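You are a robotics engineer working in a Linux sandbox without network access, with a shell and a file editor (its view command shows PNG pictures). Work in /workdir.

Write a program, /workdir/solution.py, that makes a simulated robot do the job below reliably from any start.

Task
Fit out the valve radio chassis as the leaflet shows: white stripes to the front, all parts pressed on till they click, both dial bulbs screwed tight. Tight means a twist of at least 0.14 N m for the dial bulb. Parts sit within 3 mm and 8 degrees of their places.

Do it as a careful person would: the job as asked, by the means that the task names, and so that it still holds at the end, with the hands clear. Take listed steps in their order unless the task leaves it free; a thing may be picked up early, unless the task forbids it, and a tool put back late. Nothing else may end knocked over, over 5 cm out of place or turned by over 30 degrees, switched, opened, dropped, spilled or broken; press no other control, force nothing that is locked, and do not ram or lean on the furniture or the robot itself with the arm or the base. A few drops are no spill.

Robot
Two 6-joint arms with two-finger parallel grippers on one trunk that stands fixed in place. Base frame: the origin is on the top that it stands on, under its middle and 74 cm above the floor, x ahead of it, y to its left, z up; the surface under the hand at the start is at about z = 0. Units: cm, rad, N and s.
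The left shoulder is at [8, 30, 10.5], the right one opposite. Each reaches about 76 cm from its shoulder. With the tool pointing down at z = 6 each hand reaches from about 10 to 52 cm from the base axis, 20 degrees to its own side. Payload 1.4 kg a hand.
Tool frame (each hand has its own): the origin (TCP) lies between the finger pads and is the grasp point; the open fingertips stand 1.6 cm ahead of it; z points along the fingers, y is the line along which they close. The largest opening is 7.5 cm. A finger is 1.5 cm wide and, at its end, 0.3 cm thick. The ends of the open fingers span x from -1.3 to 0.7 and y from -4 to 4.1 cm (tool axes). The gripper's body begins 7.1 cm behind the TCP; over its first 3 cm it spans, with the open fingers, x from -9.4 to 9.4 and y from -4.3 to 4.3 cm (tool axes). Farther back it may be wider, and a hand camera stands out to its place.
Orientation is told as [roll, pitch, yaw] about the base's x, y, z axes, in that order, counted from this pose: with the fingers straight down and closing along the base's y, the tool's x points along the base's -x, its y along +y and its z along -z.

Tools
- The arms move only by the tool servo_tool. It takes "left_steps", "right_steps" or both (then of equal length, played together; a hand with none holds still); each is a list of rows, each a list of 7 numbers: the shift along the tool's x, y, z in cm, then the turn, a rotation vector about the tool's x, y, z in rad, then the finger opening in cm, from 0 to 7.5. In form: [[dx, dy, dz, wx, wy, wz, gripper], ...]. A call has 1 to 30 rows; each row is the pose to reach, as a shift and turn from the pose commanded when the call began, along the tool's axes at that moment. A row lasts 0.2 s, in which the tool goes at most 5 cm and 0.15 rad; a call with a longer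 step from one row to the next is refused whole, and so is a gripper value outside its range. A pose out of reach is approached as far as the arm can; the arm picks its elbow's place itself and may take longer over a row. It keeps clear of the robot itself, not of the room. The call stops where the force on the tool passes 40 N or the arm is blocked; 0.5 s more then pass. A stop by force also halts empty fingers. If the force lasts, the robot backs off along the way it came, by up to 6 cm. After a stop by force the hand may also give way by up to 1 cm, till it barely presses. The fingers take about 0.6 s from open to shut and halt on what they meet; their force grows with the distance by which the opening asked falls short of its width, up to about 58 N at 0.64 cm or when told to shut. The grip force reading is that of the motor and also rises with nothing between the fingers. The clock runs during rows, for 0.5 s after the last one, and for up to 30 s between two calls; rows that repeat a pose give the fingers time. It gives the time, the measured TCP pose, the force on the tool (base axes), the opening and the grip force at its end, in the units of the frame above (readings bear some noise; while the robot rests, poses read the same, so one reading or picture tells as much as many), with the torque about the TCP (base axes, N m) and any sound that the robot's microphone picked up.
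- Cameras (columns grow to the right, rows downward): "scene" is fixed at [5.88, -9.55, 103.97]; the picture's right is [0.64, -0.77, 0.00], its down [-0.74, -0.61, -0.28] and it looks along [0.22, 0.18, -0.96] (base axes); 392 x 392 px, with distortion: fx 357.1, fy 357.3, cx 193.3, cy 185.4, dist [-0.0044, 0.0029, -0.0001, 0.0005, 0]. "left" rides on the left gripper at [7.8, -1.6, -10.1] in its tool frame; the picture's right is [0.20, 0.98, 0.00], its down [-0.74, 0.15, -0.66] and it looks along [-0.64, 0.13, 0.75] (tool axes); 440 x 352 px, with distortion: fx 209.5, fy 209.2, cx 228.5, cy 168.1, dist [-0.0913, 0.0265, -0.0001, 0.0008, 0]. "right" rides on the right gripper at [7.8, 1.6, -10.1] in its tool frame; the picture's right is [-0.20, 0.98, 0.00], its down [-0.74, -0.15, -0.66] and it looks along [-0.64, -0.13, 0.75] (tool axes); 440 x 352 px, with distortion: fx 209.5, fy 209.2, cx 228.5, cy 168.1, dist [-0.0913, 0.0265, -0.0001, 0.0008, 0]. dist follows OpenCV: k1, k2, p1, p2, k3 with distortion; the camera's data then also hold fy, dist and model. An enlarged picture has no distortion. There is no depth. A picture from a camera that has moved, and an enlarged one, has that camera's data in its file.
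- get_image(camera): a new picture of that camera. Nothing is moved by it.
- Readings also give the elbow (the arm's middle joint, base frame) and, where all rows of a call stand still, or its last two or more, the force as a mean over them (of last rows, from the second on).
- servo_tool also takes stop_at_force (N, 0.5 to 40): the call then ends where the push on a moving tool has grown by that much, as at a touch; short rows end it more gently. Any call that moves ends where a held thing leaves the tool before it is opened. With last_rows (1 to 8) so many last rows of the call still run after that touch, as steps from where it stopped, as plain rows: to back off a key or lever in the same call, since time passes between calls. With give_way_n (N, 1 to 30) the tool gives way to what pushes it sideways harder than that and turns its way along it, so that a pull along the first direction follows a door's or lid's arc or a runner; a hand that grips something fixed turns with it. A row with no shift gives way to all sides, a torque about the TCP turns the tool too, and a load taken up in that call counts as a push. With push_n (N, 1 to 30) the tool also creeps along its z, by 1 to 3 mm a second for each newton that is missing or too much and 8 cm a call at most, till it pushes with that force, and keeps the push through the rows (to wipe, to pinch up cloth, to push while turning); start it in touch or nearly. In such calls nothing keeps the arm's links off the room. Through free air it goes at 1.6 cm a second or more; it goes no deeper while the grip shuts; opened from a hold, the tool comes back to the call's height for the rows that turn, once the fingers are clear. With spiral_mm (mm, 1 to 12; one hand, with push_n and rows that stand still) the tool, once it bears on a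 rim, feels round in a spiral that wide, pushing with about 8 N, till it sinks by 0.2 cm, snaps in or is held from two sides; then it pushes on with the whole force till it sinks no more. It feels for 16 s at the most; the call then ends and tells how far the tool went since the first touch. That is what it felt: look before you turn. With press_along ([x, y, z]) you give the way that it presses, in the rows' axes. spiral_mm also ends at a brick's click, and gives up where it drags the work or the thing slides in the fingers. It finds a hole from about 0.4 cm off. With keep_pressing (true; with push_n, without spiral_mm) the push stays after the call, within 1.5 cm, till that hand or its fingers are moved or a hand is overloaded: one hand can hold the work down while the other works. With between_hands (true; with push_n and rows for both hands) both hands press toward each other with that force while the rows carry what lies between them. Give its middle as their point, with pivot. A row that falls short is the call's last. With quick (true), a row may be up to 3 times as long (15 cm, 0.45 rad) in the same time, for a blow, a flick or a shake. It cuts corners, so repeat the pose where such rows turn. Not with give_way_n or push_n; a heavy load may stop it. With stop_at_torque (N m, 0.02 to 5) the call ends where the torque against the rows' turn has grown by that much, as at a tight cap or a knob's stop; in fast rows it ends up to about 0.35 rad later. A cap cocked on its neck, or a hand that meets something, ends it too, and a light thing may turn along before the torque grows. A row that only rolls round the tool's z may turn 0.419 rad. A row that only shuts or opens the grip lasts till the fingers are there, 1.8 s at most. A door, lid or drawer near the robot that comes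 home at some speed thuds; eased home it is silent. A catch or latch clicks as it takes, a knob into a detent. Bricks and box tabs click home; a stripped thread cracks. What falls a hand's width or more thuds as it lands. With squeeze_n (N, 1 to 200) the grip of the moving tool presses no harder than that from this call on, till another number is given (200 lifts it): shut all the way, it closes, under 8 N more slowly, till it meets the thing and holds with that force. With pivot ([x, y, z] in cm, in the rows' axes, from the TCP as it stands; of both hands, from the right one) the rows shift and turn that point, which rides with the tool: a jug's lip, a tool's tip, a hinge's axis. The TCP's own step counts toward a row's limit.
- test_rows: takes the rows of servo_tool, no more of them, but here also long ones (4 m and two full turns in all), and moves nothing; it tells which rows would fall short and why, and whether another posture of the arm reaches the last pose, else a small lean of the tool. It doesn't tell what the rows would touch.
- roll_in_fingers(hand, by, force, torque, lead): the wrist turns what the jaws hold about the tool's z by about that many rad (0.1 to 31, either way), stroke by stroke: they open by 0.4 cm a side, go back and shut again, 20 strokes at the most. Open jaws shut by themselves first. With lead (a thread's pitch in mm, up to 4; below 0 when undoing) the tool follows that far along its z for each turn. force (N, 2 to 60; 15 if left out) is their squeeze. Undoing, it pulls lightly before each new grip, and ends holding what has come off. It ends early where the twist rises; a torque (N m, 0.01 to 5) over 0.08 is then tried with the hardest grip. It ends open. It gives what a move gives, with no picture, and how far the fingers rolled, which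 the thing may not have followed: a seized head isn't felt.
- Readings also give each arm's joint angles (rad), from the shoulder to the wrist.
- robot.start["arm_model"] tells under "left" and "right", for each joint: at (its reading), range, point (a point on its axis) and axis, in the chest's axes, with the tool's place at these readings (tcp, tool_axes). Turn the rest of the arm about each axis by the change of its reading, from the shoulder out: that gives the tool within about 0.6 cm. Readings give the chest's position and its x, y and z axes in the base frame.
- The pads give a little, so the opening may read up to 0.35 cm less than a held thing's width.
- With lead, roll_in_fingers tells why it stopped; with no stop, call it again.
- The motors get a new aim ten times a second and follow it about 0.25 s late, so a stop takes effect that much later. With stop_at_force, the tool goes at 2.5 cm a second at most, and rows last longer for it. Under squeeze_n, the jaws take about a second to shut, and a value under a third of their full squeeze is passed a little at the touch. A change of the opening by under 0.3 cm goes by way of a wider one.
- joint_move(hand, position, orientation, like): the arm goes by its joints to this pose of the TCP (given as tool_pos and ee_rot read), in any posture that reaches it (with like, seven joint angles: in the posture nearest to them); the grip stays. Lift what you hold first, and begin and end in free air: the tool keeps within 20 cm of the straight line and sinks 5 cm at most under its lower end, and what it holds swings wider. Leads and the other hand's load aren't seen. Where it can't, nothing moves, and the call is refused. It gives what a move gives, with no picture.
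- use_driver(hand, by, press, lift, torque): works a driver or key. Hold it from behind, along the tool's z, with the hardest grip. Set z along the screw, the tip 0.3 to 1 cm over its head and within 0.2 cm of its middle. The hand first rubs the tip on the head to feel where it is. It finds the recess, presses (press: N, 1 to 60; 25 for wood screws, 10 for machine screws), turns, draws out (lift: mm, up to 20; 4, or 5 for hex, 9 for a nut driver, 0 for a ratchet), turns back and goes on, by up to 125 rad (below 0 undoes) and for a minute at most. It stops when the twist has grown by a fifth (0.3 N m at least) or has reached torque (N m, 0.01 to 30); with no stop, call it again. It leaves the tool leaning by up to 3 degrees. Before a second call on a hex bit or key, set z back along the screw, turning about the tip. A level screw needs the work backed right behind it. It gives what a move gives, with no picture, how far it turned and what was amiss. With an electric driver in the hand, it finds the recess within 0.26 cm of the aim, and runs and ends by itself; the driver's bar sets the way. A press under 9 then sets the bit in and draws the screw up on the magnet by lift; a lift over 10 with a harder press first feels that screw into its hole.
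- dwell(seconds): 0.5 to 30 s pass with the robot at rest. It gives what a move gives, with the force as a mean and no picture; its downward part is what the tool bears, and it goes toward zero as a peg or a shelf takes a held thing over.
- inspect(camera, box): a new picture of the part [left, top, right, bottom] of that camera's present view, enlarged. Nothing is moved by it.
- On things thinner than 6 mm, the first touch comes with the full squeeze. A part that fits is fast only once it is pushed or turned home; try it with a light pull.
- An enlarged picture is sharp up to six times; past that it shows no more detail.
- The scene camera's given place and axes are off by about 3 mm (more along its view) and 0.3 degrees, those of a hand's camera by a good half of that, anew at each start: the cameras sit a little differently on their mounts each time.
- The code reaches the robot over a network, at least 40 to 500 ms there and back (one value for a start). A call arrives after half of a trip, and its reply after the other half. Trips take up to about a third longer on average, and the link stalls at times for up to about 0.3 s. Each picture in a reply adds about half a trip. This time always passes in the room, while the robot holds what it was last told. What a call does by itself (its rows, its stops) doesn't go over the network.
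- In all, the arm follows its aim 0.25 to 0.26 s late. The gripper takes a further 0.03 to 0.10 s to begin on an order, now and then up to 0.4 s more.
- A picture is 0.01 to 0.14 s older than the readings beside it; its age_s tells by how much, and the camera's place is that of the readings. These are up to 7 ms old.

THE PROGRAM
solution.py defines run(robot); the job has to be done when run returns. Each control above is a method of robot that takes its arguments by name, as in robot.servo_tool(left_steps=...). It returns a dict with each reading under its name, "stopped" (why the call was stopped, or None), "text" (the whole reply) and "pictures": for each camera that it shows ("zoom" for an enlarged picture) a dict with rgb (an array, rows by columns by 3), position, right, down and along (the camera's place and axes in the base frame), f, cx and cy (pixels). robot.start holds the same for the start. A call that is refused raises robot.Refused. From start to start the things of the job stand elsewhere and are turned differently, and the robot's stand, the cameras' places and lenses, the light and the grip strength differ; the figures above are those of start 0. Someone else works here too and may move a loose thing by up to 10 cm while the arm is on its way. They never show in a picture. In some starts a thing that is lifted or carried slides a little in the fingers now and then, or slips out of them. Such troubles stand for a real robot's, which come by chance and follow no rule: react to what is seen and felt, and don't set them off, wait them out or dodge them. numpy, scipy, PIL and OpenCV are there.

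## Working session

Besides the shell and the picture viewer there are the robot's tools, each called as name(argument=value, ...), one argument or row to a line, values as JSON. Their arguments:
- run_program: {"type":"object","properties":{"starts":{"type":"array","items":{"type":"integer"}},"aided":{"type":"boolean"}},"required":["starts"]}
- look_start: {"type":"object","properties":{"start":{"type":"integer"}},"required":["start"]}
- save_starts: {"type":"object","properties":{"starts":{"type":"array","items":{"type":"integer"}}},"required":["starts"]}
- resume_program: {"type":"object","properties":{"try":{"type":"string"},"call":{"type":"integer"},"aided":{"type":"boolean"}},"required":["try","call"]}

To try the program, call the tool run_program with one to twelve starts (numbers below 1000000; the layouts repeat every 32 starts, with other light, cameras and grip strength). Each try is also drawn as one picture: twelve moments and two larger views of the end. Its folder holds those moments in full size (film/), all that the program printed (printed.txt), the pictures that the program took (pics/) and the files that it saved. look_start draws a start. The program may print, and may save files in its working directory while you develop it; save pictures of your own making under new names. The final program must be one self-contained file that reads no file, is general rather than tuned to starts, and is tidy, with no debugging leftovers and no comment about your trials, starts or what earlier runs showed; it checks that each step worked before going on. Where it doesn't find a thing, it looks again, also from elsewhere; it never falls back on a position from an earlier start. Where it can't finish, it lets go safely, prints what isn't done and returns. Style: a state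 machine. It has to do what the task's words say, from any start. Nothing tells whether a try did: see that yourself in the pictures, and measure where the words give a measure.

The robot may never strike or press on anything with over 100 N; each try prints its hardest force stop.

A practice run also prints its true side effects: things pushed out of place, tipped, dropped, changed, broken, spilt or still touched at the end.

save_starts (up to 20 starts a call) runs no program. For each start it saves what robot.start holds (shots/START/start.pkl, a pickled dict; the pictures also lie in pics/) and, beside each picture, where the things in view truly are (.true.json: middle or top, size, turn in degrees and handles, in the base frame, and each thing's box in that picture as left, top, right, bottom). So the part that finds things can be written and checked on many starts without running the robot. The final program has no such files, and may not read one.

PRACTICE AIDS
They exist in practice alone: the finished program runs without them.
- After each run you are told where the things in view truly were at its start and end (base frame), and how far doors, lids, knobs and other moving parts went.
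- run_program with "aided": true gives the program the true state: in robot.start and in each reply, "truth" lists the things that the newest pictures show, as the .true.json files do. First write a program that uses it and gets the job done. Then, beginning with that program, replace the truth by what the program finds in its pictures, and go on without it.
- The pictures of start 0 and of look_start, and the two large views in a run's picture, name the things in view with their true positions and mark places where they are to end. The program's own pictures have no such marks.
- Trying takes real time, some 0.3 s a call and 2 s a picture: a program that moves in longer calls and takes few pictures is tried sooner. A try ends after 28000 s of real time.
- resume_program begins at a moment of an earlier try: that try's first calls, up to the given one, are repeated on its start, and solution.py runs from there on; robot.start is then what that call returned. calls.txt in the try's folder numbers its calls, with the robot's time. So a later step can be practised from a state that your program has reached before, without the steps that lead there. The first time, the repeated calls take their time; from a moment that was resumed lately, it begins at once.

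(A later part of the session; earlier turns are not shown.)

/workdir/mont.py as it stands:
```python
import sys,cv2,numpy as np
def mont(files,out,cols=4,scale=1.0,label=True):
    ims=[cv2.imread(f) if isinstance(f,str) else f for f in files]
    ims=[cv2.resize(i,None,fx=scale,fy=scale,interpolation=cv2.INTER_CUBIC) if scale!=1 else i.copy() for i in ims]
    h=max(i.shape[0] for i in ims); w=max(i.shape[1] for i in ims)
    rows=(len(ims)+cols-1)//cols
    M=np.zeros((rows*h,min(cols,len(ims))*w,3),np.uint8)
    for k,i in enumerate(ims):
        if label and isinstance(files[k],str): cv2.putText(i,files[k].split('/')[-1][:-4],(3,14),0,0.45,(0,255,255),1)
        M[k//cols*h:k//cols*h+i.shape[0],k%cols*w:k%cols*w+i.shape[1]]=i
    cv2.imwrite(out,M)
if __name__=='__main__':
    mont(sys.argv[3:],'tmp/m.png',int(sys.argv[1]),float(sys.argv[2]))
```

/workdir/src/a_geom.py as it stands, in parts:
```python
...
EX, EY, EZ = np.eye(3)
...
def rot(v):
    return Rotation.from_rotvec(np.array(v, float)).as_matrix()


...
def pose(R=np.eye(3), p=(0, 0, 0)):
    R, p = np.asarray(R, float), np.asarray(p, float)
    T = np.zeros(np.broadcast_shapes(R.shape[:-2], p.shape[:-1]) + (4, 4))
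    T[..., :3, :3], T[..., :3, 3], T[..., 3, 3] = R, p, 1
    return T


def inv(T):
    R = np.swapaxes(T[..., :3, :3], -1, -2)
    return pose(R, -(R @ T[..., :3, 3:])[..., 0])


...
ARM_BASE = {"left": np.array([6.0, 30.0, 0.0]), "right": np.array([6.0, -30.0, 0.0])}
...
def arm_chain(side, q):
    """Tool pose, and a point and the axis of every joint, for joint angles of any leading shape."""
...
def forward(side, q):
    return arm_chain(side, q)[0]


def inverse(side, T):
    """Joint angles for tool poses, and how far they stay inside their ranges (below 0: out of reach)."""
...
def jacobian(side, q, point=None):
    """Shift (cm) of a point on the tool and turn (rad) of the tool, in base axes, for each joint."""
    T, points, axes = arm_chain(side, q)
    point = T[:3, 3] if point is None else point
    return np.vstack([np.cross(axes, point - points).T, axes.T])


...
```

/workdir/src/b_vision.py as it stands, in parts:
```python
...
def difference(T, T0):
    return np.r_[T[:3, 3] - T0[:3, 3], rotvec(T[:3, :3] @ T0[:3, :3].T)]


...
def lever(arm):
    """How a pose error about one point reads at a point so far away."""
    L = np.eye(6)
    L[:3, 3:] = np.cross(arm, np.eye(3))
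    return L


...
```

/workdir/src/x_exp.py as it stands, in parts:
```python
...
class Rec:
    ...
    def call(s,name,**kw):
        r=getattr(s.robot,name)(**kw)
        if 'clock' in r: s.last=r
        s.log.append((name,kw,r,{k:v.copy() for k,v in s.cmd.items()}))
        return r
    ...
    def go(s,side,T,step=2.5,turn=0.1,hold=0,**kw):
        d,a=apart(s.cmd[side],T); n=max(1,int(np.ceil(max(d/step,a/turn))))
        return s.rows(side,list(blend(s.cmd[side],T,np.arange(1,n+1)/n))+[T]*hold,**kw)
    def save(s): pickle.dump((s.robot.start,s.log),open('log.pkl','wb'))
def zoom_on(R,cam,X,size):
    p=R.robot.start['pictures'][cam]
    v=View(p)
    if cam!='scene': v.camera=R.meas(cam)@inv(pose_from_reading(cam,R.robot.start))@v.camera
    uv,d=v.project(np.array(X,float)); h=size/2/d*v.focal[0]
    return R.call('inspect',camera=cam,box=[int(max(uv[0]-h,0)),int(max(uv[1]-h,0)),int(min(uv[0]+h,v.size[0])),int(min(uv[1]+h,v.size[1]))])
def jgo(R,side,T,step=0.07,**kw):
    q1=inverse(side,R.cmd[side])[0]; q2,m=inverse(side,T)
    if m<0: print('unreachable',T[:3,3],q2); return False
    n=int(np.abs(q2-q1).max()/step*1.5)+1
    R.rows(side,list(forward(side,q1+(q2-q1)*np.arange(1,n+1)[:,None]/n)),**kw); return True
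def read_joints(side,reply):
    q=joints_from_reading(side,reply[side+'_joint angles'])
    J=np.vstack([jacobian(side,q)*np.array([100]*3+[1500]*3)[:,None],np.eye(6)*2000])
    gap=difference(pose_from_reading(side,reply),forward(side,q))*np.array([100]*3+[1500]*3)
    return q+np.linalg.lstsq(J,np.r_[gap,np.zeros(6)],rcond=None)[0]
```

View /workdir/start0/pics/000_scene.png

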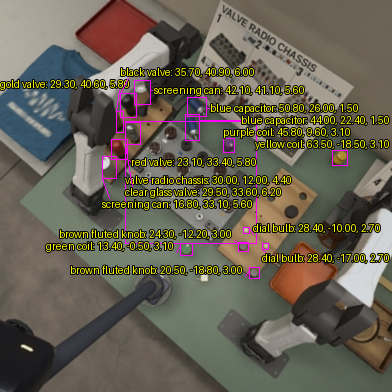

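```bash
cd /workdir && cat exp/e3.py && ls runs/007_start5/pics runs/006_start5/pics runs/008_start5/pics && python3 -c "
import pickle,json
print(pickle.load(open('tmp/ba1.pkl','rb')) if 0 else '')
d=pickle.load(open('tmp/ba1.pkl','rb'))
print(type(d))
P=d if isinstance(d,dict) else d[0]
print({k:round(float(v),2) for k,v in P.items()})
print(open('shots/5/pics/000_scene.true.json').read()[:1500])
"; ls shots/5 shots/5/pics
```

```text
def run(robot):
    R=Rec(robot); side='left'; out=open('out.txt','w'); rng=np.random.default_rng(1)
    def show(tag,qt):
        qc=inverse(side,R.cmd[side])[0]; qm=read_joints(side,R.last)
        print(tag,R.last['clock'],'err',((qm-qt)*1000).round(0),'c',((qc-qt)*1000).round(0),'dp',(forward(side,qm)-forward(side,qt))[:3,3].round(2),'F',R.last.get(side+'_mean force',R.last[side+'_force']),R.last['stopped'] or '',file=out)
    def qrows(qs,**kw): return R.rows(side,list(forward(side,np.array(qs))),**kw)
    try:
        T=R.cmd[side]; a=np.arctan2(T[1,3]-30,T[0,3]-6)
        R.go(side,pose(rot(np.cross(-EZ,[np.cos(a),np.sin(a),0])*0.6)@T[:3,:3],T[:3,3]+[3,0,10]),grip=0.0)
        R.jm(side,pose(tool_rot(-0.5,0.5),[35,15,20]))
        q0=inverse(side,pose(tool_rot(-0.3,0.3),[32,14,13]))[0]
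        DB=np.array([6,11,11,9,7,9])*1e-3
        for mode in ('plain','hold','dither','dither2','iter'):
            for k in range(4):
                qt=q0+rng.uniform(-.05,.05,6); R.go(side,forward(side,qt))
                if mode=='plain':
                    show(mode+'0',qt); c=qt.copy()
                    for i in range(5):
                        c=c+0.7*(qt-read_joints(side,R.last)); qrows([c])
                        if i in(1,4): show(mode+str(i+1),qt)
                elif mode=='hold':
                    qrows([qt]*15); show(mode,qt)
                elif mode=='dither':
                    qrows([qt+DB*a*s for a,s in zip(np.repeat(np.linspace(2,0.5,6),2),np.tile([1,1,-1,-1],3))]+[qt]); show(mode,qt)
                elif mode=='dither2':
                    qrows([qt+DB*np.array([1,1,-1,1,1,1])*a*s for a,s in zip(np.linspace(2.5,0.5,12),np.tile([1,-1],6))]+[qt]); show(mode,qt)
                else:
                    for i in range(4):
                        qm=read_joints(side,R.last); e=qt-qm
                        c=qt+np.where(abs(e)>1e-3,np.sign(e)*DB*0.7,0); qrows([c,c,qt])
                        if i in (0,1,3): show(mode+str(i+1),qt)
        for tilt,p in ((0.,[26.2,12,7]),(0.6,[33.9,12,7])):
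            T=pose(tool_rot(-0.3,tilt),p); jgo(R,side,shifted(T,[0,0,5])); R.go(side,T); qt=inverse(side,T)[0]
            for dz in (0,1,2,3,4,5,6,4,2,0):
                R.go(side,shifted(T,[0,0,-dz]),step=.3,hold=3); show(f'press {tilt} {dz}',qt)
                R.call('get_image',camera=side)
                if R.last['stopped']: break
            R.go(side,shifted(T,[0,0,5]))
    finally:
        R.save()
runs/006_start5/pics:
000_left.json
000_left.png
000_right.json
000_right.png
000_scene.json
000_scene.png
087_left.json
087_left.png
088_zoom.json
088_zoom.png
091_left.json
091_left.png
092_zoom.json
092_zoom.png
094_left.json
094_left.png
095_zoom.json
095_zoom.png
098_left.json
098_left.png
099_zoom.json
099_zoom.png
103_left.json
103_left.png
104_zoom.json
104_zoom.png
107_left.json
107_left.png
108_zoom.json
108_zoom.png
112_left.json
112_left.png
113_zoom.json
113_zoom.png
115_left.json
115_left.png
116_zoom.json
116_zoom.png
119_left.json
119_left.png
120_zoom.json
120_zoom.png
122_left.json
122_left.png
123_zoom.json
123_zoom.png
126_left.json
126_left.png
127_zoom.json
127_zoom.png
129_left.json
129_left.png
130_zoom.json
130_zoom.png
133_left.json
133_left.png
134_zoom.json
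134_zoom.png
136_left.json
136_left.png
137_zoom.json
137_zoom.png

runs/007_start5/pics:
000_left.json
000_left.png
000_right.json
000_right.png
000_scene.json
000_scene.png
004_right.json
004_right.png
005_zoom.json
005_zoom.png
006_zoom.json
006_zoom.png
007_zoom.json
007_zoom.png
008_zoom.json
008_zoom.png
012_zoom.json
012_zoom.png

runs/008_start5/pics:
000_left.json
000_left.png
000_right.json
000_right.png
000_scene.json
000_scene.png
090_left.json
090_left.png
093_left.json
093_left.png
095_left.json
095_left.png
097_left.json
097_left.png
100_left.json
100_left.png
102_left.json
102_left.png
104_left.json
104_left.png
107_left.json
107_left.png
109_left.json
109_left.png
111_left.json
111_left.png
117_left.json
117_left.png
120_left.json
120_left.png
122_left.json
122_left.png
124_left.json
124_left.png
126_left.json
126_left.png
129_left.json
129_left.png
131_left.json
131_left.png
133_left.json
133_left.png
136_left.json
136_left.png
138_left.json
138_left.png

<class 'tuple'>
{'top': 4.0, 'hx': 10.37, 'hy': 16.4, 'bx': 7.2, 'mx': 0.4, 'fx': -7.31, 'lbx': 4.35, 'lmx': -2.45, 'lfx': -9.26, 'll': 0.9, 'lw': 1.4, 'y1': 13.5, 'y2': 7.2, 'y3': 1.0, 'y4': -5.6, 'pitch': 5.6, 'by': 14.0, 'uy': 9.6, 'ky': 4.9, 'sr': 1.89, 'sh': 5.7, 'cr': 1.74, 'ch': 5.7, 'ringr': 1.88, 'ringh': 4.86, 'capr': 1.69, 'caph': 5.7, 'caphole': 0.55, 'hole': 0.29, 'h1': 0.98, 'h2': 0.8, 'h2x': 0.01, 'h3': 0.65, 'stw': 0.34, 'st0': 1.09, 'blx': 0.93, 'bly': 1.72, 'blh': 5.61, 'bp': 0.96, 'bhole': 0.34, 'ur': 0.81, 'ui': 0.54, 'uh': 5.6, 'kr': 0.28, 'kh': 5.37, 'tx0': 5.06, 'tx1': 10.06, 'ty0': -15.46, 'ty1': -10.21, 'th': 8.48}
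{"time_s": 0.0, "things": [{"name": "valve radio chassis", "centre": [30.0, 12.0, 4.4], "size": [33.0, 21.0, 8.8], "yaw": -90.0, "tilt": 0, "foot_top_z": [0.0, 8.8], "box": [119, 143, 260, 250]}, {"name": "red valve", "centre": [27.0, 40.7, 5.8], "size": [3.4, 3.4, 10.5], "yaw": -71.0, "tilt": 0, "foot_top_z": [0.5, 11.0], "box": [69, 222, 89, 238]}, {"name": "red valve", "centre": [26.9, 33.7, 5.8], "size": [3.4, 3.4, 10.5], "yaw": -116.0, "tilt": 0, "foot_top_z": [0.5, 11.0], "box": [97, 216, 116, 232]}, {"name": "gold valve", "centre": [33.4, 40.7, 5.8], "size": [3.4, 3.4, 10.5], "yaw": -106.0, "tilt": 0, "foot_top_z": [0.5, 11.0], "box": [64, 196, 86, 214]}, {"name": "clear glass valve", "centre": [33.3, 33.7, 6.2], "size": [4.1, 4.1, 11.4], "yaw": -61.0, "tilt": 0, "foot_top_z": [0.5, 11.9], "box": [93, 191, 111, 208]}, {"name": "black valve", "centre": [39.8, 40.6, 6.0], "size": [4.2, 4.2, 10.9], "yaw": -121.0, "tilt": 0, "foot_top_z": [0.5, 11.4], "box": [59, 171, 82, 191]}, {"name": "green coil", "centre": [45.1, -3.3, 3.1], "size": [3.1, 3.1, 6.1], "yaw": 108.0, "tilt": 0, "foot_top_z": [0.0, 6.1], "box": [226, 122, 239, 138]}, {"name": "yellow coil", "centre": [61.1, -17.1, 3.1], "size": [3.1, 3.1, 6.1], "yaw": 55.0, "tilt": 0, "foot_top_z": [0.0, 6.1], "box": [261, 58, 274, 76]}, {"name": "purple coil", "centre": [47.4, 5.5, 3.1], "size": [3.1, 3.1, 6.1], "yaw": 80.0, "tilt": 0, "foot_top_z": [0.0, 6.1], "box": [192, 121, 204, 138]}, {"name": "screening can", "cent
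shots/5:
pics
start.pkl

shots/5/pics:
000_left.json
000_left.png
000_left.true.json
000_right.json
000_right.png
000_right.true.json
000_scene.json
000_scene.png
000_scene.true.json
```

```bash
cd /workdir && python3 mont.py 4 1 runs/006_start5/pics/{087_left,088_zoom,091_left,092_zoom,094_left,095_zoom,107_left,108_zoom,115_left,116_zoom,129_left,130_zoom}.png
```

```text
(no output)
```

View /workdir/tmp/m.png

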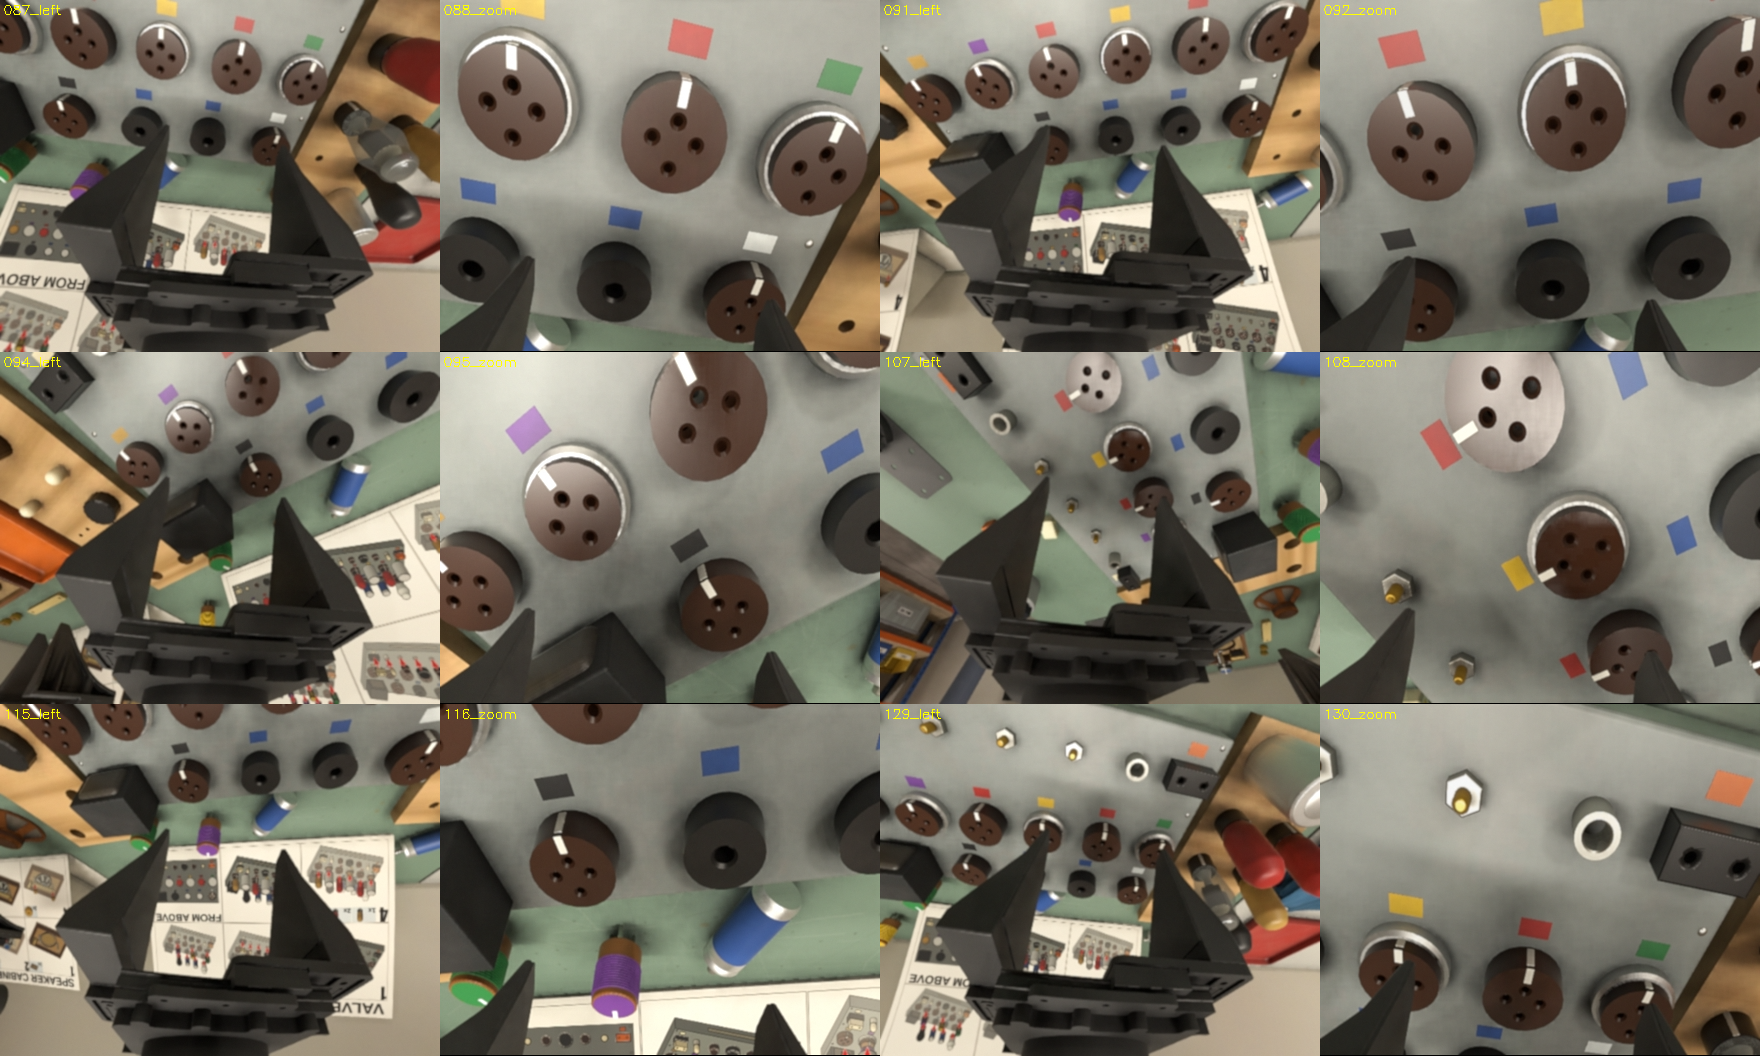

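```bash
cd /workdir && cat exp/t4.py | head -60; cat runs/008_start5/out.txt | tail -22
```

```text
exec(open('/workdir/dev.py').read()); exec(open('/workdir/exp/part_models.py').read())
L=lambda n,r='007_start30': View(loadpic(f'runs/{r}/pics/{n:03d}_zoom.png'))
ims=[]
def go(build,P,free,items,reach=40,prior=spread([1,1,.5],[.01,.01,.2]),**kw):
    G=[]; S=build(P)
    for v,Ts in items:
        f=search_shape(S,Ts,v,prior,reach); G.append(dict(T=f.T,mean=f.T,views=[v],prior=prior))
    P=bundle(build,P,free,G,reaches=(10,8,6,4,4,3,3,2,2),psig=0.3); S=build(P)
    ims.append(overlay(G[0]['views'][0],[(S,G[0]['T'])],1.2,count=400)); return P
up=lambda x,y,yaw,z=2: [pose(rot_z(np.radians(yaw+90)),(x,y,z))]
go(red,RED,['br','bh','sw','s0','s1','r0','r1','z1','z2','r3','z3','r4'],[(L(1),up(26.5,40.8,-68)),(L(2),up(32.9,41.1,-103))],prior=spread([1,1,.2],[.005,.005,.2]))
go(blk,BLK,['br','bh','sw','s0','s1','r0','r1','z1','z2','r3','z3','r4','z4','r5'],[(L(3),up(39.3,41.3,-118))],prior=spread([1,1,.2],[.005,.005,.2]))
go(clr,CLR,['r1','z1','z2','r3','z3','r4','z4','r5','z5','r6'],[(L(4),up(33.2,34.1,-58))],prior=spread([1,1,.2],[.005,.005,.2]))
go(can,CAN,['c','cz'],[(L(5),up(20.4,33.6,-88))],prior=spread([1,1,.2],[.005,.005,.2]))
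pr=spread(1.,.1)
def ly(x,y,z,off,rolls=(0,)): return [lying(x-off*np.cos(h),y-off*np.sin(h),z+dz,h,r) for h in np.arange(0,6.28,.1) for r in rolls for dz in (-.5,0,.5)]
go(lambda P:coil(P,(110,60,140)),COIL,['r','w0','w1','rt','c','sw','s0','pr','pl'],[(L(7),ly(49.3,-4.6,1.5,1.55,np.arange(0,6.28,.8)))],reach=90,prior=spread(1.,.2))
go(cap,CAP,['rn','n','b0','b1','h','c','pr','pl'],[(L(8),ly(50.9,5.9,1.5,2.65)),(L(11),ly(44.1,22.3,1.5,2.65))],reach=90,prior=pr)
go(knob,KNOB,['c','h'],[(L(16),up(32.9,-19.3,0))],reach=120,prior=pr)
v=L(7); c=v.on_level([(80,45)],1)[0]
go(lambda P:block(P,(215,100,35)),BLOCK,['a','b','h','p','pr','pl'],[(v,ly(c[0],c[1],.8,.9))],reach=30,prior=spread(.5,.05))
mont(ims,'tmp/m.png',4)
iter2 100.7 err [-2.  3. -2. -1. -8.  1.] c [-0. -0.  0.  0. -0. -0.] dp [ 0.1   0.04 -0.03] F [1.1, 0.2, 0.9] 
iter4 103.3 err [-1.  2. -1. -0.  1.  3.] c [-0. -0.  0.  0. -0. -0.] dp [ 0.01 -0.06 -0.03] F [-0.4, -0.1, -0.9] 
press 0.0 0 107.7 err [  1. -10.  -9.  10.  -9.   1.] c [0. 0. 0. 0. 0. 0.] dp [0.17 0.11 0.48] F [0.25, -0.15, 1.15] 
press 0.0 1 110.0 err [  1.   0.  21. -29.  -9.   1.] c [  0.   9.  30. -39.   0.   0.] dp [ 0.17  0.08 -0.56] F [-0.12, 0.31, 0.78] 
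press 0.0 2 112.4 err [  1.   9.  36. -52.  -9.   1.] c [  0.  19.  59. -78.   0.   0.] dp [ 0.22  0.05 -1.18] F [1.88, -0.14, 5.82] 
press 0.0 3 114.7 err [ -0.   7.  39. -56.  -9.   1.] c [   0.   31.   86. -117.    0.    0.] dp [ 0.2   0.04 -1.22] F [2.41, -0.51, 14.0] 
press 0.0 4 117.2 err [  1.  -3.  52. -69.  -9.   1.] c [   0.   45.  112. -157.    0.    0.] dp [ 0.2   0.06 -1.26] F [2.54, -0.51, 19.51] 
press 0.0 5 119.5 err [  2.  -9.  64. -78.  -7.   1.] c [   0.   59.  136. -196.    0.    0.] dp [ 0.1   0.14 -1.4 ] F [2.11, 0.16, 25.58] 
press 0.0 6 121.9 err [  4.  -7.  73. -86.  -4.   3.] c [   0.   76.  159. -235.    0.    0.] dp [ 0.03  0.21 -1.65] F [1.2, 0.68, 30.42] 
press 0.0 4 124.8 err [  2. -16.  64. -82.  -3.   2.] c [   0.   45.  112. -157.    0.    0.] dp [ 0.17  0.04 -1.24] F [0.86, 0.62, 18.65] 
press 0.0 2 127.8 err [  2.  -5.  49. -66.  -4.   2.] c [  0.  19.  59. -78.   0.   0.] dp [ 0.19  0.02 -1.15] F [-0.79, 2.56, 3.81] 
press 0.0 0 130.7 err [ 2. -3.  8. -5. -3.  2.] c [0. 0. 0. 0. 0. 0.] dp [-0.02  0.17 -0.12] F [-1.33, 1.72, -1.08] 
press 0.6 0 138.2 err [ -3.  -1. -15.   8.   9.  -5.] c [0. 0. 0. 0. 0. 0.] dp [ 0.09 -0.39  0.47] F [0.15, -0.34, 1.06] 
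press 0.6 1 140.5 err [ -3.   7.  17. -32.   9.  -3.] c [  0.  13.  30. -43.   0.   0.] dp [ 0.02 -0.32 -0.51] F [-0.2, -0.3, 1.39] 
press 0.6 2 142.9 err [ -2.  13.  33. -65.   9.  -3.] c [  0.  28.  59. -87.   0.   0.] dp [ 0.21 -0.45 -0.88] F [-1.14, -0.11, 4.48] 
press 0.6 3 145.2 err [  -3.   11.   50. -112.    7.   -1.] c [   0.   44.   86. -131.    0.    0.] dp [ 0.63 -0.73 -0.93] F [-2.79, 0.81, 10.06] 
press 0.6 4 147.6 err [  -4.   14.   67. -172.    3.    0.] c [   0.   63.  113. -176.    0.    0.] dp [ 1.25 -1.13 -0.98] F [-4.77, 2.46, 13.48] 
press 0.6 5 149.9 err [  -3.   19.   85. -233.    0.    3.] c [   0.   84.  138. -221.    0.    0.] dp [ 1.89 -1.5  -1.03] F [-5.7, 2.36, 15.59] 
press 0.6 6 152.3 err [  -3.   35.  102. -317.   -5.    4.] c [   0.  106.  161. -267.    0.    0.] dp [ 2.84 -2.09 -1.1 ] F [-7.01, 3.29, 17.27] 
press 0.6 4 155.2 err [  -3.   36.   88. -291.   -5.    4.] c [   0.   63.  113. -176.    0.    0.] dp [ 2.77 -2.02 -0.98] F [-0.06, -0.2, 3.73] 
press 0.6 2 158.2 err [  -3.   30.   47. -162.   -5.    4.] c [  0.  28.  59. -87.   0.   0.] dp [ 1.62 -1.17 -0.88] F [1.19, -0.64, 1.29] 
press 0.6 0 161.1 err [ -1.  16.  10. -10.  -5.   4.] c [0. 0. 0. 0. 0. 0.] dp [-0.08  0.13 -0.71] F [-0.37, -0.27, -1.83] 
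```

```bash
cd /workdir && cat > exp/t5.py <<'EOF'
exec(open('/workdir/dev.py').read())
exec(open('/workdir/src/x_exp.py').read())
start,log=pickle.load(open('runs/008_start5/log.pkl','rb'))
side='left'
A=[];B=[]
for name,kw,r,cmd in log:
    if name!='servo_tool': continue
    qc=inverse(side,cmd[side])[0]; qm=read_joints(side,r)
    F=np.array(r.get('left_mean force',r['left_force'])); M=np.array(r['left_torque'])
    J=jacobian(side,qm); tau=J[:3].T@F/100+J[3:].T@M
    A.append(qc-qm);B.append(tau)
A=np.array(A);B=np.array(B)
for j in range(6):
    k=np.polyfit(A[5:,j],B[5:,j],1); print(j,k,np.std(B[5:,j]-np.polyval(k,A[5:,j])),A[5:,j].min(),A[5:,j].max())
for a,b in list(zip(A,B))[-32:]: print((a*1000).round(0),b.round(2))
print(log[-3][2]['text'])
EOF
python3 exp/t5.py
```

```text
0 [-20.419   0.042] 0.18232396666473935 -0.0085105343515951 0.00925577992987514
1 [-71.598  -0.168] 0.6658508821677577 -0.01606450077611729 0.08297939837804713
2 [-71.216   0.161] 0.45420617912466665 -0.015535765487783237 0.08683686328736795
3 [-5.669 -0.005] 0.34743862592266 -0.14937340988335346 0.11501892971533445
4 [-3.974 -0.018] 0.09374234144324235 -0.01335967948051392 0.012856919473938563
5 [-2.073  0.008] 0.03920853963054347 -0.0123854673656906 0.011221282942525668
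[ 2. -5.  0. -2.  2.  2.] [ 0.03  0.12  0.21  0.09 -0.02 -0.01]
[ -2. -12.   9.   5.  11.  -1.] [ 0.03  0.08  0.01 -0.07 -0.06  0.04]
[ 2. -3.  2.  1.  8. -1.] [ 0.22 -0.02 -0.55 -0.5  -0.15  0.03]
[ 2. -3.  2.  1.  8. -1.] [ 0.27 -0.3  -0.53 -0.31 -0.19 -0.  ]
[ 3. -3.  1.  0.  4.  4.] [ 0.32  0.59  0.99  0.44 -0.17  0.08]
[ 1. -2.  1.  0. -1. -3.] [-0.06  0.23  0.31  0.09  0.01 -0.03]
[-4.  7. -1. -3.  9. -4.] [-0.    0.28  1.19  0.79 -0.13  0.1 ]
[ -1.  10.  10. -11.   9.  -1.] [ 0.01 -0.19 -0.12  0.1   0.02 -0.01]
[ -1.  10.   9. -10.   9.  -1.] [ 0.   -0.24 -0.27  0.03 -0.05  0.01]
[ -1.   9.   9. -10.   9.  -1.] [-0.01 -0.15 -0.04  0.13 -0.04  0.06]
[ -1.  11.  23. -26.   9.  -1.] [ 0.3  -1.47 -1.6  -0.08 -0.1   0.03]
[  0.  24.  47. -62.   9.  -1.] [ 0.31 -3.52 -3.44  0.12 -0.    0.03]
[ -1.  48.  60. -87.   9.  -1.] [ 0.33 -4.86 -4.6   0.3   0.08  0.03]
[  -2.   69.   72. -118.    7.   -1.] [ 0.4  -6.28 -5.6   0.72  0.07  0.05]
[  -4.   83.   87. -149.    4.   -3.] [ 0.35 -7.39 -6.22  1.18  0.2   0.04]
[ -2.  61.  48. -75.   3.  -2.] [ 0.26 -4.58 -3.9   0.66  0.12  0.05]
[ -2.  24.  10. -12.   4.  -2.] [ 0.36 -0.89 -0.15  0.63 -0.21  0.12]
[-2.  3. -8.  5.  3. -2.] [ 0.1   0.3   0.8   0.42 -0.13  0.06]
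[ -1. -13.  -7.   1.   4.  -2.] [-0.18  0.56  0.61 -0.    0.06  0.  ]
[  3. -11.  14. -14. -12.   6.] [-0.26 -0.37 -0.59 -0.23  0.18 -0.07]
[  3.   1.  16.  -8. -10.   4.] [-0.24 -0.37 -0.6  -0.26  0.14 -0.06]
[ 3.  1. 15. -8. -9.  5.] [-0.07 -0.31 -0.42 -0.14  0.07 -0.04]
[  3.   5.  13. -11.  -9.   3.] [-0.1  -0.41 -0.45 -0.11  0.04 -0.04]
[  2.  15.  26. -21.  -9.   3.] [-0.25 -1.29 -1.16 -0.17  0.09 -0.02]
[  3.  33.  36. -18.  -7.   1.] [-0.28 -3.01 -2.51 -0.37  0.01 -0.02]
[ 4. 49. 45. -4. -3. -0.] [-0.2  -4.08 -2.96 -0.3  -0.11  0.04]
[ 3. 64. 53. 12. -0. -3.] [-0.39 -4.86 -3.58 -0.55 -0.07 -0.  ]
[ 3. 72. 59. 49.  5. -4.] [-0.38 -5.53 -3.79 -0.64 -0.11  0.01]
[  3.  27.  25. 115.   5.  -4.] [-0.04 -1.39 -1.46 -0.6  -0.08 -0.02]
[ 3. -2. 11. 76.  5. -4.] [ 0.07 -0.54 -0.91 -0.49 -0.07 -0.03]
[  1. -16. -10.  10.   5.  -4.] [-0.14  0.58  0.65  0.2   0.08 -0.  ]
[  0. -12. -16.  14.   4.  -6.] [-0.08  0.36  0.39  0.07  0.02  0.02]
clock: 161.1
left_tool_pos: [33.82, 12.14, 6.29]
left_ee_rot: [0.014, -0.587, -0.311]
left_force: [-0.6, -0.1, -1.6]
left_mean force: [-0.37, -0.27, -1.83]
left_torque: [0.02, -0.01, 0.0]
left_gripper_width: 0.01
left_gripper_force: 44.2
left_joint angles: [0.63, -0.077, 0.0, 2.21, 0.45, 1.759, 0.271]
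left_elbow: [6.13, 30.16, 36.64]
right_tool_pos: [39.83, -29.48, 11.99]
right_ee_rot: [0.009, 0.026, -0.003]
right_force: [0.7, -0.3, -0.4]
right_mean force: [0.25, 0.02, -0.19]
right_torque: [0.0, 0.02, -0.02]
right_gripper_width: 7.51
right_gripper_force: 0.0
right_joint angles: [0.009, 0.459, 0.0, 1.285, 1.424, 1.562, 0.014]
right_elbow: [19.63, -29.6, 34.08]
left joints allow a turn about the tool's z of: [2.443, -1.745]
chest position: [0.01, -0.0, 10.51]
chest axes: [[1.0, 0.0, 0.0], [0.0, 1.0, 0.0], [0.0, 0.0, 1.0]]
```

```bash
cd /workdir && cat exp/t2.py; cat exp/t3.py; cat exp/e1.py
```

```text
exec(open('/workdir/dev.py').read()); exec(open('/workdir/exp/chassis_model.py').read())
data=pickle.load(open('tmp/ba0.pkl','rb')); G=[]
for a,b in zip(data[::2],data[1::2]):
    if a[3]<0.4: continue
    tool=pose_from_reading('left',a[1]['read']); bl=finger_bodies(7.5).at(tool)
    v1=View(a[1]['pic'],None,bl); v2=View(b[1]['pic'],v1.camera,bl)
    G.append(dict(T=a[2],mean=a[4],views=[v1,v2],prior=spread(3,0.2),run=a[0],read=a[1]['read']))
P=bundle(chassis,P0,[k for k in P0 if k not in('top','pitch','bx')],G,reaches=(8,8,6,6,4,4,3,3,2,2,2),lens=True)
S=chassis(P)
pickle.dump((P,[(g['run'],g['read'],g['views'][0].camera,g['T'],g['mean'],g['score'],g['info']) for g in G]),open('tmp/ba1.pkl','wb'))
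mont([overlay(G[k]['views'][1],[(S,G[k]['T'])],1.4) for k in (1,4,5,10,12,8)],'tmp/m.png',3)
exec(open('/workdir/dev.py').read())
P,D=pickle.load(open('tmp/ba1.pkl','rb'))
for run,read,cam,T,T0,sc,info in D:
    tool=pose_from_reading('left',read); q=joints_from_reading('left',read['left_joint angles'])
    true=T0@inv(T)@tool
    qt=inverse('left',true)[0]
    print(run[-2:],'%.2f'%sc,q.round(2),((qt-q)*1000).round(0),difference(true,tool)[:3].round(2),np.degrees(difference(true,tool)[3:]).round(1))
def run(robot):
    R=Rec(robot); side='left'
    print('t0',time.time())
    def show(tag):
        qc=inverse(side,R.cmd[side])[0]; qm=inverse(side,R.meas(side))[0]
        print(tag,R.last['clock'],'dq',(qm-qc)*1000,'dp',R.meas(side)[:3,3]-R.cmd[side][:3,3],'F',R.last[side+'_force'],R.last['stopped'])
    try:
        T=R.cmd[side]; a=np.arctan2(T[1,3]-30,T[0,3]-6)
        R.go(side,pose(rot(np.cross(-EZ,[np.cos(a),np.sin(a),0])*0.6)@T[:3,:3],T[:3,3]+[3,0,10])); show('up')
        r=R.jm(side,pose(tool_rot(-0.5,0.5),[35,15,20])); show('jm'); print(r['text'])
        R.call('dwell',seconds=1); show('dwell')
        R.call('dwell',seconds=3); show('dwell')
        T0=pose(tool_rot(-0.3,0.3),[32,14,13])
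        R.go(side,T0); show('go')
        R.call('dwell',seconds=1); show('dwell')
        q0=inverse(side,T0)[0]
        for j in range(6):
            for d in (0.04,0.045,0.05,0.045,0.04,0.03,0.02,0.01,0,-0.04,0):
                q=q0.copy(); q[j]+=d
                R.go(side,forward(side,q)); show(f'j{j} {d}')
        for yaw,tilt,p in [(0,0,[34,20,12]),(-0.4,0,[34,12,12]),(-0.8,0,[34,4,12]),(0.8,0,[32,14,12]),(-1.6,0,[30,14,12]),(-2.3,0,[28,14,12]),(0,0.4,[36,22,15]),(-0.4,0.4,[36,10,15]),(-0.8,0.4,[36,0,15]),(-0.4,0.7,[36,12,18]),(-0.4,0.7,[44,5,25]),(0,0.1,[26,20,12]),(0,0.1,[26,10,12]),(0,0.1,[26,2,12])]:
            T=pose(tool_rot(yaw,tilt),p)
            q1=inverse(side,R.cmd[side])[0]; q2,m=inverse(side,T)
            if m<0: print('no',yaw,tilt,p); continue
            n=int(np.abs(q2-q1).max()/0.06)+2
            R.rows(side,list(forward(side,q1+(q2-q1)*np.arange(1,n+1)[:,None]/n)),); show(f'view {yaw} {tilt} {p}')
            R.call('get_image',camera=side)
            R.call('inspect',camera=side,box=[130,10,330,170])
    finally:
        R.save(); print('t1',time.time())
```

```bash
cd /workdir && cat > exp/t6.py <<'EOF'
exec(open('/workdir/dev.py').read()); exec(open('/workdir/src/x_exp.py').read())
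P,D=pickle.load(open('tmp/ba1.pkl','rb'))
CAM=pose(rot([-0.599,-0.488,1.304]),(7.77,-1.60,-10.0))
for R in sorted({d[0] for d in D}):
  data=[d for d in D if d[0]==R]
  for model in ('joints','joints+grav','joints+grav+base','tool','joints+grav+tool'):
    rows=[];ys=[];sig=[]
    for run,read,cam,T,T0,sc,info in data:
        q=read_joints('left',read); tool=forward('left',q)
        truecam=T0@inv(T)@cam
        true=truecam@inv(CAM)
        e=difference(true,tool)
        J=jacobian('left',q)
        Tt,pts,ax=arm_chain('left',q)
        # gravity levers
        com=tool[:3,3]-12*tool[:3,2]-4*tool[:3,0]
        g=np.array([np.cross(com-pts[j],-EZ)@ax[j] for j in range(6)])/30
        Rt=np.kron(np.eye(2),tool[:3,:3])
        camL=Rt@lever(-CAM[:3,3])
        W=lever(tool[:3,3]-T0[:3,3])
        cols=[camL*np.r_[[.17]*3,[.003]*3],W*[.05,.05,.02,1e-4,1e-4,.006]]
        if 'joints' in model: cols.append(J*0.03)
        if 'grav' in model: cols.append(J*g*0.02)
        if 'base' in model: cols.append(lever(tool[:3,3]-ARM_BASE['left'])*np.r_[[.3]*3,[.01]*3])
        if 'tool' in model: cols.append(Rt*np.r_[[.5]*3,[.04]*3])
        rows.append(np.hstack(cols)); ys.append(e)
    w=np.tile(np.r_[[1/.04]*3,[1/.002]*3],len(ys)); A=np.vstack(rows); y=np.concatenate(ys)
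    x=np.linalg.solve((A*w[:,None]).T@(A*w[:,None])+np.eye(A.shape[1]),(A*w[:,None]).T@(y*w))
    res=(y-A@x).reshape(-1,6)
    print(R,len(ys),model,'rms',res.std(0)[:3].round(3),np.degrees(res.std(0)[3:]).round(2),'x',x[:6].round(1),x[12:].round(1))
EOF
python3 exp/t6.py
```

```text
runs/006_start22 11 joints rms [0.046 0.046 0.092] [0.1  0.17 0.21] x [ 1.1  0.7 -1.7 -0.5 -0.8 -0.3] [ 0.1 -0.3  0.7 -1.1  0.8 -0.9]
runs/006_start22 11 joints+grav rms [0.041 0.044 0.057] [0.1  0.18 0.21] x [ 1.   0.7 -0.3 -0.3 -1.  -0.3] [ 0.1 -1.   1.  -0.8  0.8 -1.   0.   0.7 -0.7  2.3  0.3 -0. ]
runs/006_start22 11 joints+grav+base rms [0.033 0.041 0.026] [0.07 0.14 0.18] x [ 1.   0.6 -0.7 -0.6 -0.7 -0.2] [ 0.3 -0.2  0.3 -0.7  1.1 -0.9  0.   0.3 -0.1  1.8  0.4 -0.  -0.7  0.7 -0.6  0.4 -1.2  0.1]
runs/006_start22 11 tool rms [0.085 0.072 0.099] [0.51 0.68 0.22] x [ 0.1 -0.  -0.   0.  -0.  -0.1] [ 0.2 -0.  -0.   0.4 -0.3 -1. ]
runs/006_start22 11 joints+grav+tool rms [0.041 0.044 0.057] [0.1  0.18 0.21] x [ 0.1  0.  -0.1 -0.   0.  -0. ] [ 0.1 -1.   1.  -0.8  0.8 -0.3  0.   0.7 -0.7  2.3  0.2 -0.   0.3  0.1 -0.2 -0.  -0.1 -0.5]
runs/006_start5 13 joints rms [0.055 0.08  0.044] [0.15 0.11 0.25] x [ 0.1  0.6 -3.7 -1.   0.3 -0.2] [ 0.   0.1  0.8 -0.4 -0.6 -0.5]
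runs/006_start5 13 joints+grav rms [0.052 0.077 0.04 ] [0.14 0.12 0.24] x [ 0.1  0.7 -3.  -1.   0.2 -0.2] [ 0.  -0.1  0.9 -0.3 -0.6 -0.5  0.   0.2 -0.2  0.9  0.8 -0. ]
runs/006_start5 13 joints+grav+base rms [0.042 0.041 0.032] [0.08 0.12 0.17] x [ 0.   0.8 -2.7 -1.2  0.2 -0.2] [ 0.  -0.2  0.8  0.2 -0.2 -0.5  0.   0.2 -0.4  1.1  0.6 -0.   1.9 -0.2 -1.3  0.4 -1.3  0. ]
runs/006_start5 13 tool rms [0.145 0.107 0.08 ] [0.41 0.44 0.25] x [ 0.1  0.1 -0.  -0.   0.  -0. ] [ 0.3  0.2 -0.  -0.4  0.2 -0.2]
runs/006_start5 13 joints+grav+tool rms [0.047 0.079 0.04 ] [0.14 0.11 0.25] x [ 0.   0.1 -0.4 -0.  -0.  -0. ] [ 0.  -0.1  1.  -0.4 -0.6 -0.2  0.   0.2 -0.3  0.6  0.7 -0.   0.   0.2 -1.1 -0.1  0.  -0.3]
runs/006_start9 12 joints rms [0.063 0.053 0.111] [0.12 0.1  0.19] x [-0.2 -0.6 -2.   0.1  0.2  0.1] [-0.5 -0.5  1.  -1.9  0.2 -0.1]
runs/006_start9 12 joints+grav rms [0.062 0.071 0.054] [0.13 0.17 0.19] x [-0.3 -0.5 -0.9  0.2  0.   0.1] [-0.5 -1.5  1.6 -1.8  0.2 -0.1  0.   1.1 -0.9  1.9  0.1 -0. ]
runs/006_start9 12 joints+grav+base rms [0.047 0.043 0.029] [0.08 0.1  0.17] x [-0.3 -0.7 -1.4 -0.   0.5  0.2] [ 0.  -0.5  0.3 -1.4  0.5  0.   0.   0.4 -0.1  0.8  0.2 -0.  -2.2  0.5 -1.3  0.4 -0.9  0. ]
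runs/006_start9 12 tool rms [0.123 0.125 0.154] [0.67 1.02 0.16] x [-0.1 -0.1 -0.   0.  -0.1  0. ] [-0.3 -0.3 -0.   0.3 -0.8 -0.2]
runs/006_start9 12 joints+grav+tool rms [0.061 0.071 0.054] [0.12 0.17 0.19] x [-0.  -0.1 -0.1  0.  -0.   0. ] [-0.5 -1.5  1.7 -1.8  0.2 -0.1  0.   1.  -0.9  1.8  0.1 -0.  -0.1 -0.2 -0.3  0.   0.  -0. ]
```

```bash
cd /workdir && ls runs/007_start30/pics/*.png runs/005_start30/pics/*.png runs/004_start22/pics/*.png runs/003_start5/pics/*.png | tr '\n' ' ' | sed 's/runs\///g'; cat exp/e2.py; python3 mont.py 4 1 runs/007_start30/pics/01[5-9]*.png runs/007_start30/pics/02*.png runs/007_start30/pics/03*.png
```

```text
003_start5/pics/000_left.png 003_start5/pics/000_right.png 003_start5/pics/000_scene.png 003_start5/pics/001_zoom.png 003_start5/pics/002_zoom.png 003_start5/pics/003_zoom.png 003_start5/pics/004_zoom.png 003_start5/pics/005_zoom.png 003_start5/pics/006_zoom.png 003_start5/pics/007_zoom.png 003_start5/pics/008_zoom.png 004_start22/pics/000_left.png 004_start22/pics/000_right.png 004_start22/pics/000_scene.png 005_start30/pics/000_left.png 005_start30/pics/000_right.png 005_start30/pics/000_scene.png 005_start30/pics/001_zoom.png 005_start30/pics/002_zoom.png 005_start30/pics/003_zoom.png 005_start30/pics/004_zoom.png 005_start30/pics/005_zoom.png 005_start30/pics/006_zoom.png 005_start30/pics/007_zoom.png 005_start30/pics/009_zoom.png 005_start30/pics/010_left.png 007_start30/pics/000_left.png 007_start30/pics/000_right.png 007_start30/pics/000_scene.png 007_start30/pics/001_zoom.png 007_start30/pics/002_zoom.png 007_start30/pics/003_zoom.png 007_start30/pics/004_zoom.png 007_start30/pics/005_zoom.png 007_start30/pics/007_zoom.png 007_start30/pics/008_zoom.png 007_start30/pics/011_zoom.png 007_start30/pics/015_zoom.png 007_start30/pics/016_zoom.png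 def run(robot):
    R=Rec(robot)
    try:
        th={}
        for t in robot.start['truth']: th.setdefault(t['name'],[]).append(t['centre'])
        if robot.start['pictures']['scene']['position'][2]<50:
            for n,s in (('red valve',11),('gold valve',11),('black valve',12),('clear glass valve',12),('screening can',9)): zoom_on(R,'scene',th[n][-1 if n!='red valve' else 0],s)
            jgo(R,'left',pose(tool_rot(-0.8,0.5),[40,12,19])); jgo(R,'left',pose(tool_rot(-0.6,0.2),[47,1,11]))
            zoom_on(R,'left',th['purple coil'][0],8);zoom_on(R,'left',th['blue capacitor'][1],10)
            jgo(R,'left',pose(tool_rot(-1.4,0.1),[45,18,11])); zoom_on(R,'left',th['blue capacitor'][0],10)
            jgo(R,'right',pose(tool_rot(0.5,0.5),[32,-16,14]));jgo(R,'right',pose(tool_rot(0.5,0.6),[29,-12,8]))
            zoom_on(R,'right',th['dial bulb'][0],5)
            zoom_on(R,'right',th['brown fluted knob'][0],5)
        else:
            jgo(R,'right',pose(tool_rot(0.9,0.3),[22,-10,15])); jgo(R,'right',pose(tool_rot(1.4,0.0),[13,7,9]))
            R.call('get_image',camera='right')
            for X in ([14.5,6,1],[6.5,9,1]): zoom_on(R,'right',X,7); zoom_on(R,'scene',X,10)
            jgo(R,'right',pose(tool_rot(0.9,0.3),[22,-10,15]));jgo(R,'right',pose(tool_rot(0.6,0.6),[42,-7,10]))
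            zoom_on(R,'right',th['green coil'][0],8);zoom_on(R,'right',[32.5,-10.5,3],7)
    finally:
        R.save()[ WARN:0@0.028] global loadsave.cpp:275 findDecoder imread_('runs/007_start30/pics/02*.png'): can't open/read file: check file path/integrity
[ WARN:0@0.028] global loadsave.cpp:275 findDecoder imread_('runs/007_start30/pics/03*.png'): can't open/read file: check file path/integrity
Traceback (most recent call last):
  File "/workdir/mont.py", line 13, in <module>
    mont(sys.argv[3:],'tmp/m.png',int(sys.argv[1]),float(sys.argv[2]))
    ~~~~^^^^^^^^^^^^^^^^^^^^^^^^^^^^^^^^^^^^^^^^^^^^^^^^^^^^^^^^^^^^^^
  File "/workdir/mont.py", line 4, in mont
    ims=[cv2.resize(i,None,fx=scale,fy=scale,interpolation=cv2.INTER_CUBIC) if scale!=1 else i.copy() for i in ims]
                                                                                             ^^^^^^
AttributeError: 'NoneType' object has no attribute 'copy'
```

View /workdir/tmp/m.png

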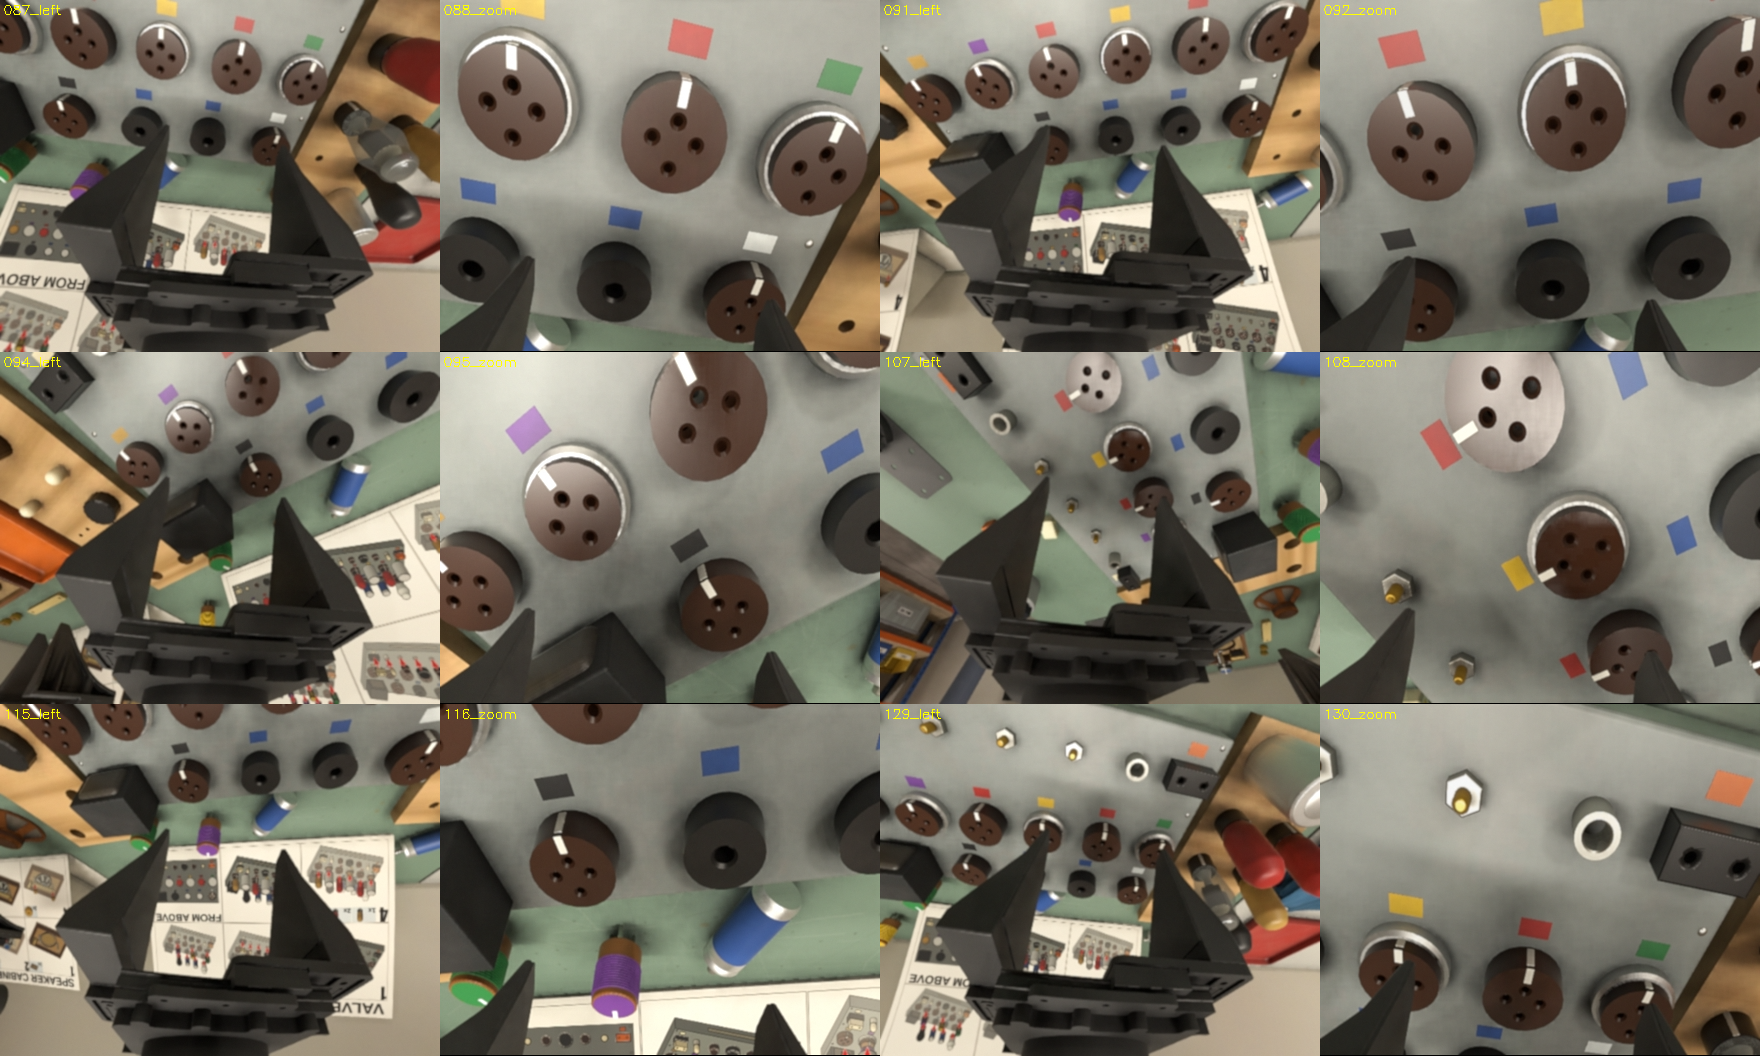

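```bash
cd /workdir && cat > exp/e4.py <<'EOF'
def run(robot):
    R=Rec(robot); side='left'
    try:
        T=R.cmd[side]; a=np.arctan2(T[1,3]-30,T[0,3]-6)
        R.go(side,pose(rot(np.cross(-EZ,[np.cos(a),np.sin(a),0])*0.6)@T[:3,:3],T[:3,3]+[3,0,10]))
        eye=np.array(robot.start['pictures']['scene']['position'])
        q0=np.array([-0.9,-0.3,1.75,0.0,0,0]); 
        for grip,roll in ((7.5,0),(7.5,1.57),(3.4,0),(3.4,1.57),(0,0),(3.4,-1.57)):
            q=q0.copy(); q[5]=roll
            T=forward(side,q); print(T[:3,3])
            R.grip[side]=grip; jgo(R,side,T); R.go(side,T,hold=5)
            zoom_on(R,'scene',T[:3,3]-9*T[:3,2],30)
            zoom_on(R,'scene',T[:3,3]-3*T[:3,2],15)
            R.call('get_image',camera=side)
    finally:
        R.save()
EOF
cat src/a_geom.py src/b_vision.py src/x_exp.py exp/e4.py > solution.py; python3 -c "
exec(open('dev.py').read())
print(forward('left',[-0.9,-0.3,1.75,0,0,0]))"
```

```text
[[ 0.075  0.783  0.617 32.221]
 [-0.094  0.622 -0.778 -3.043]
 [-0.993  0.     0.121 43.158]
 [ 0.     0.     0.     1.   ]]
```

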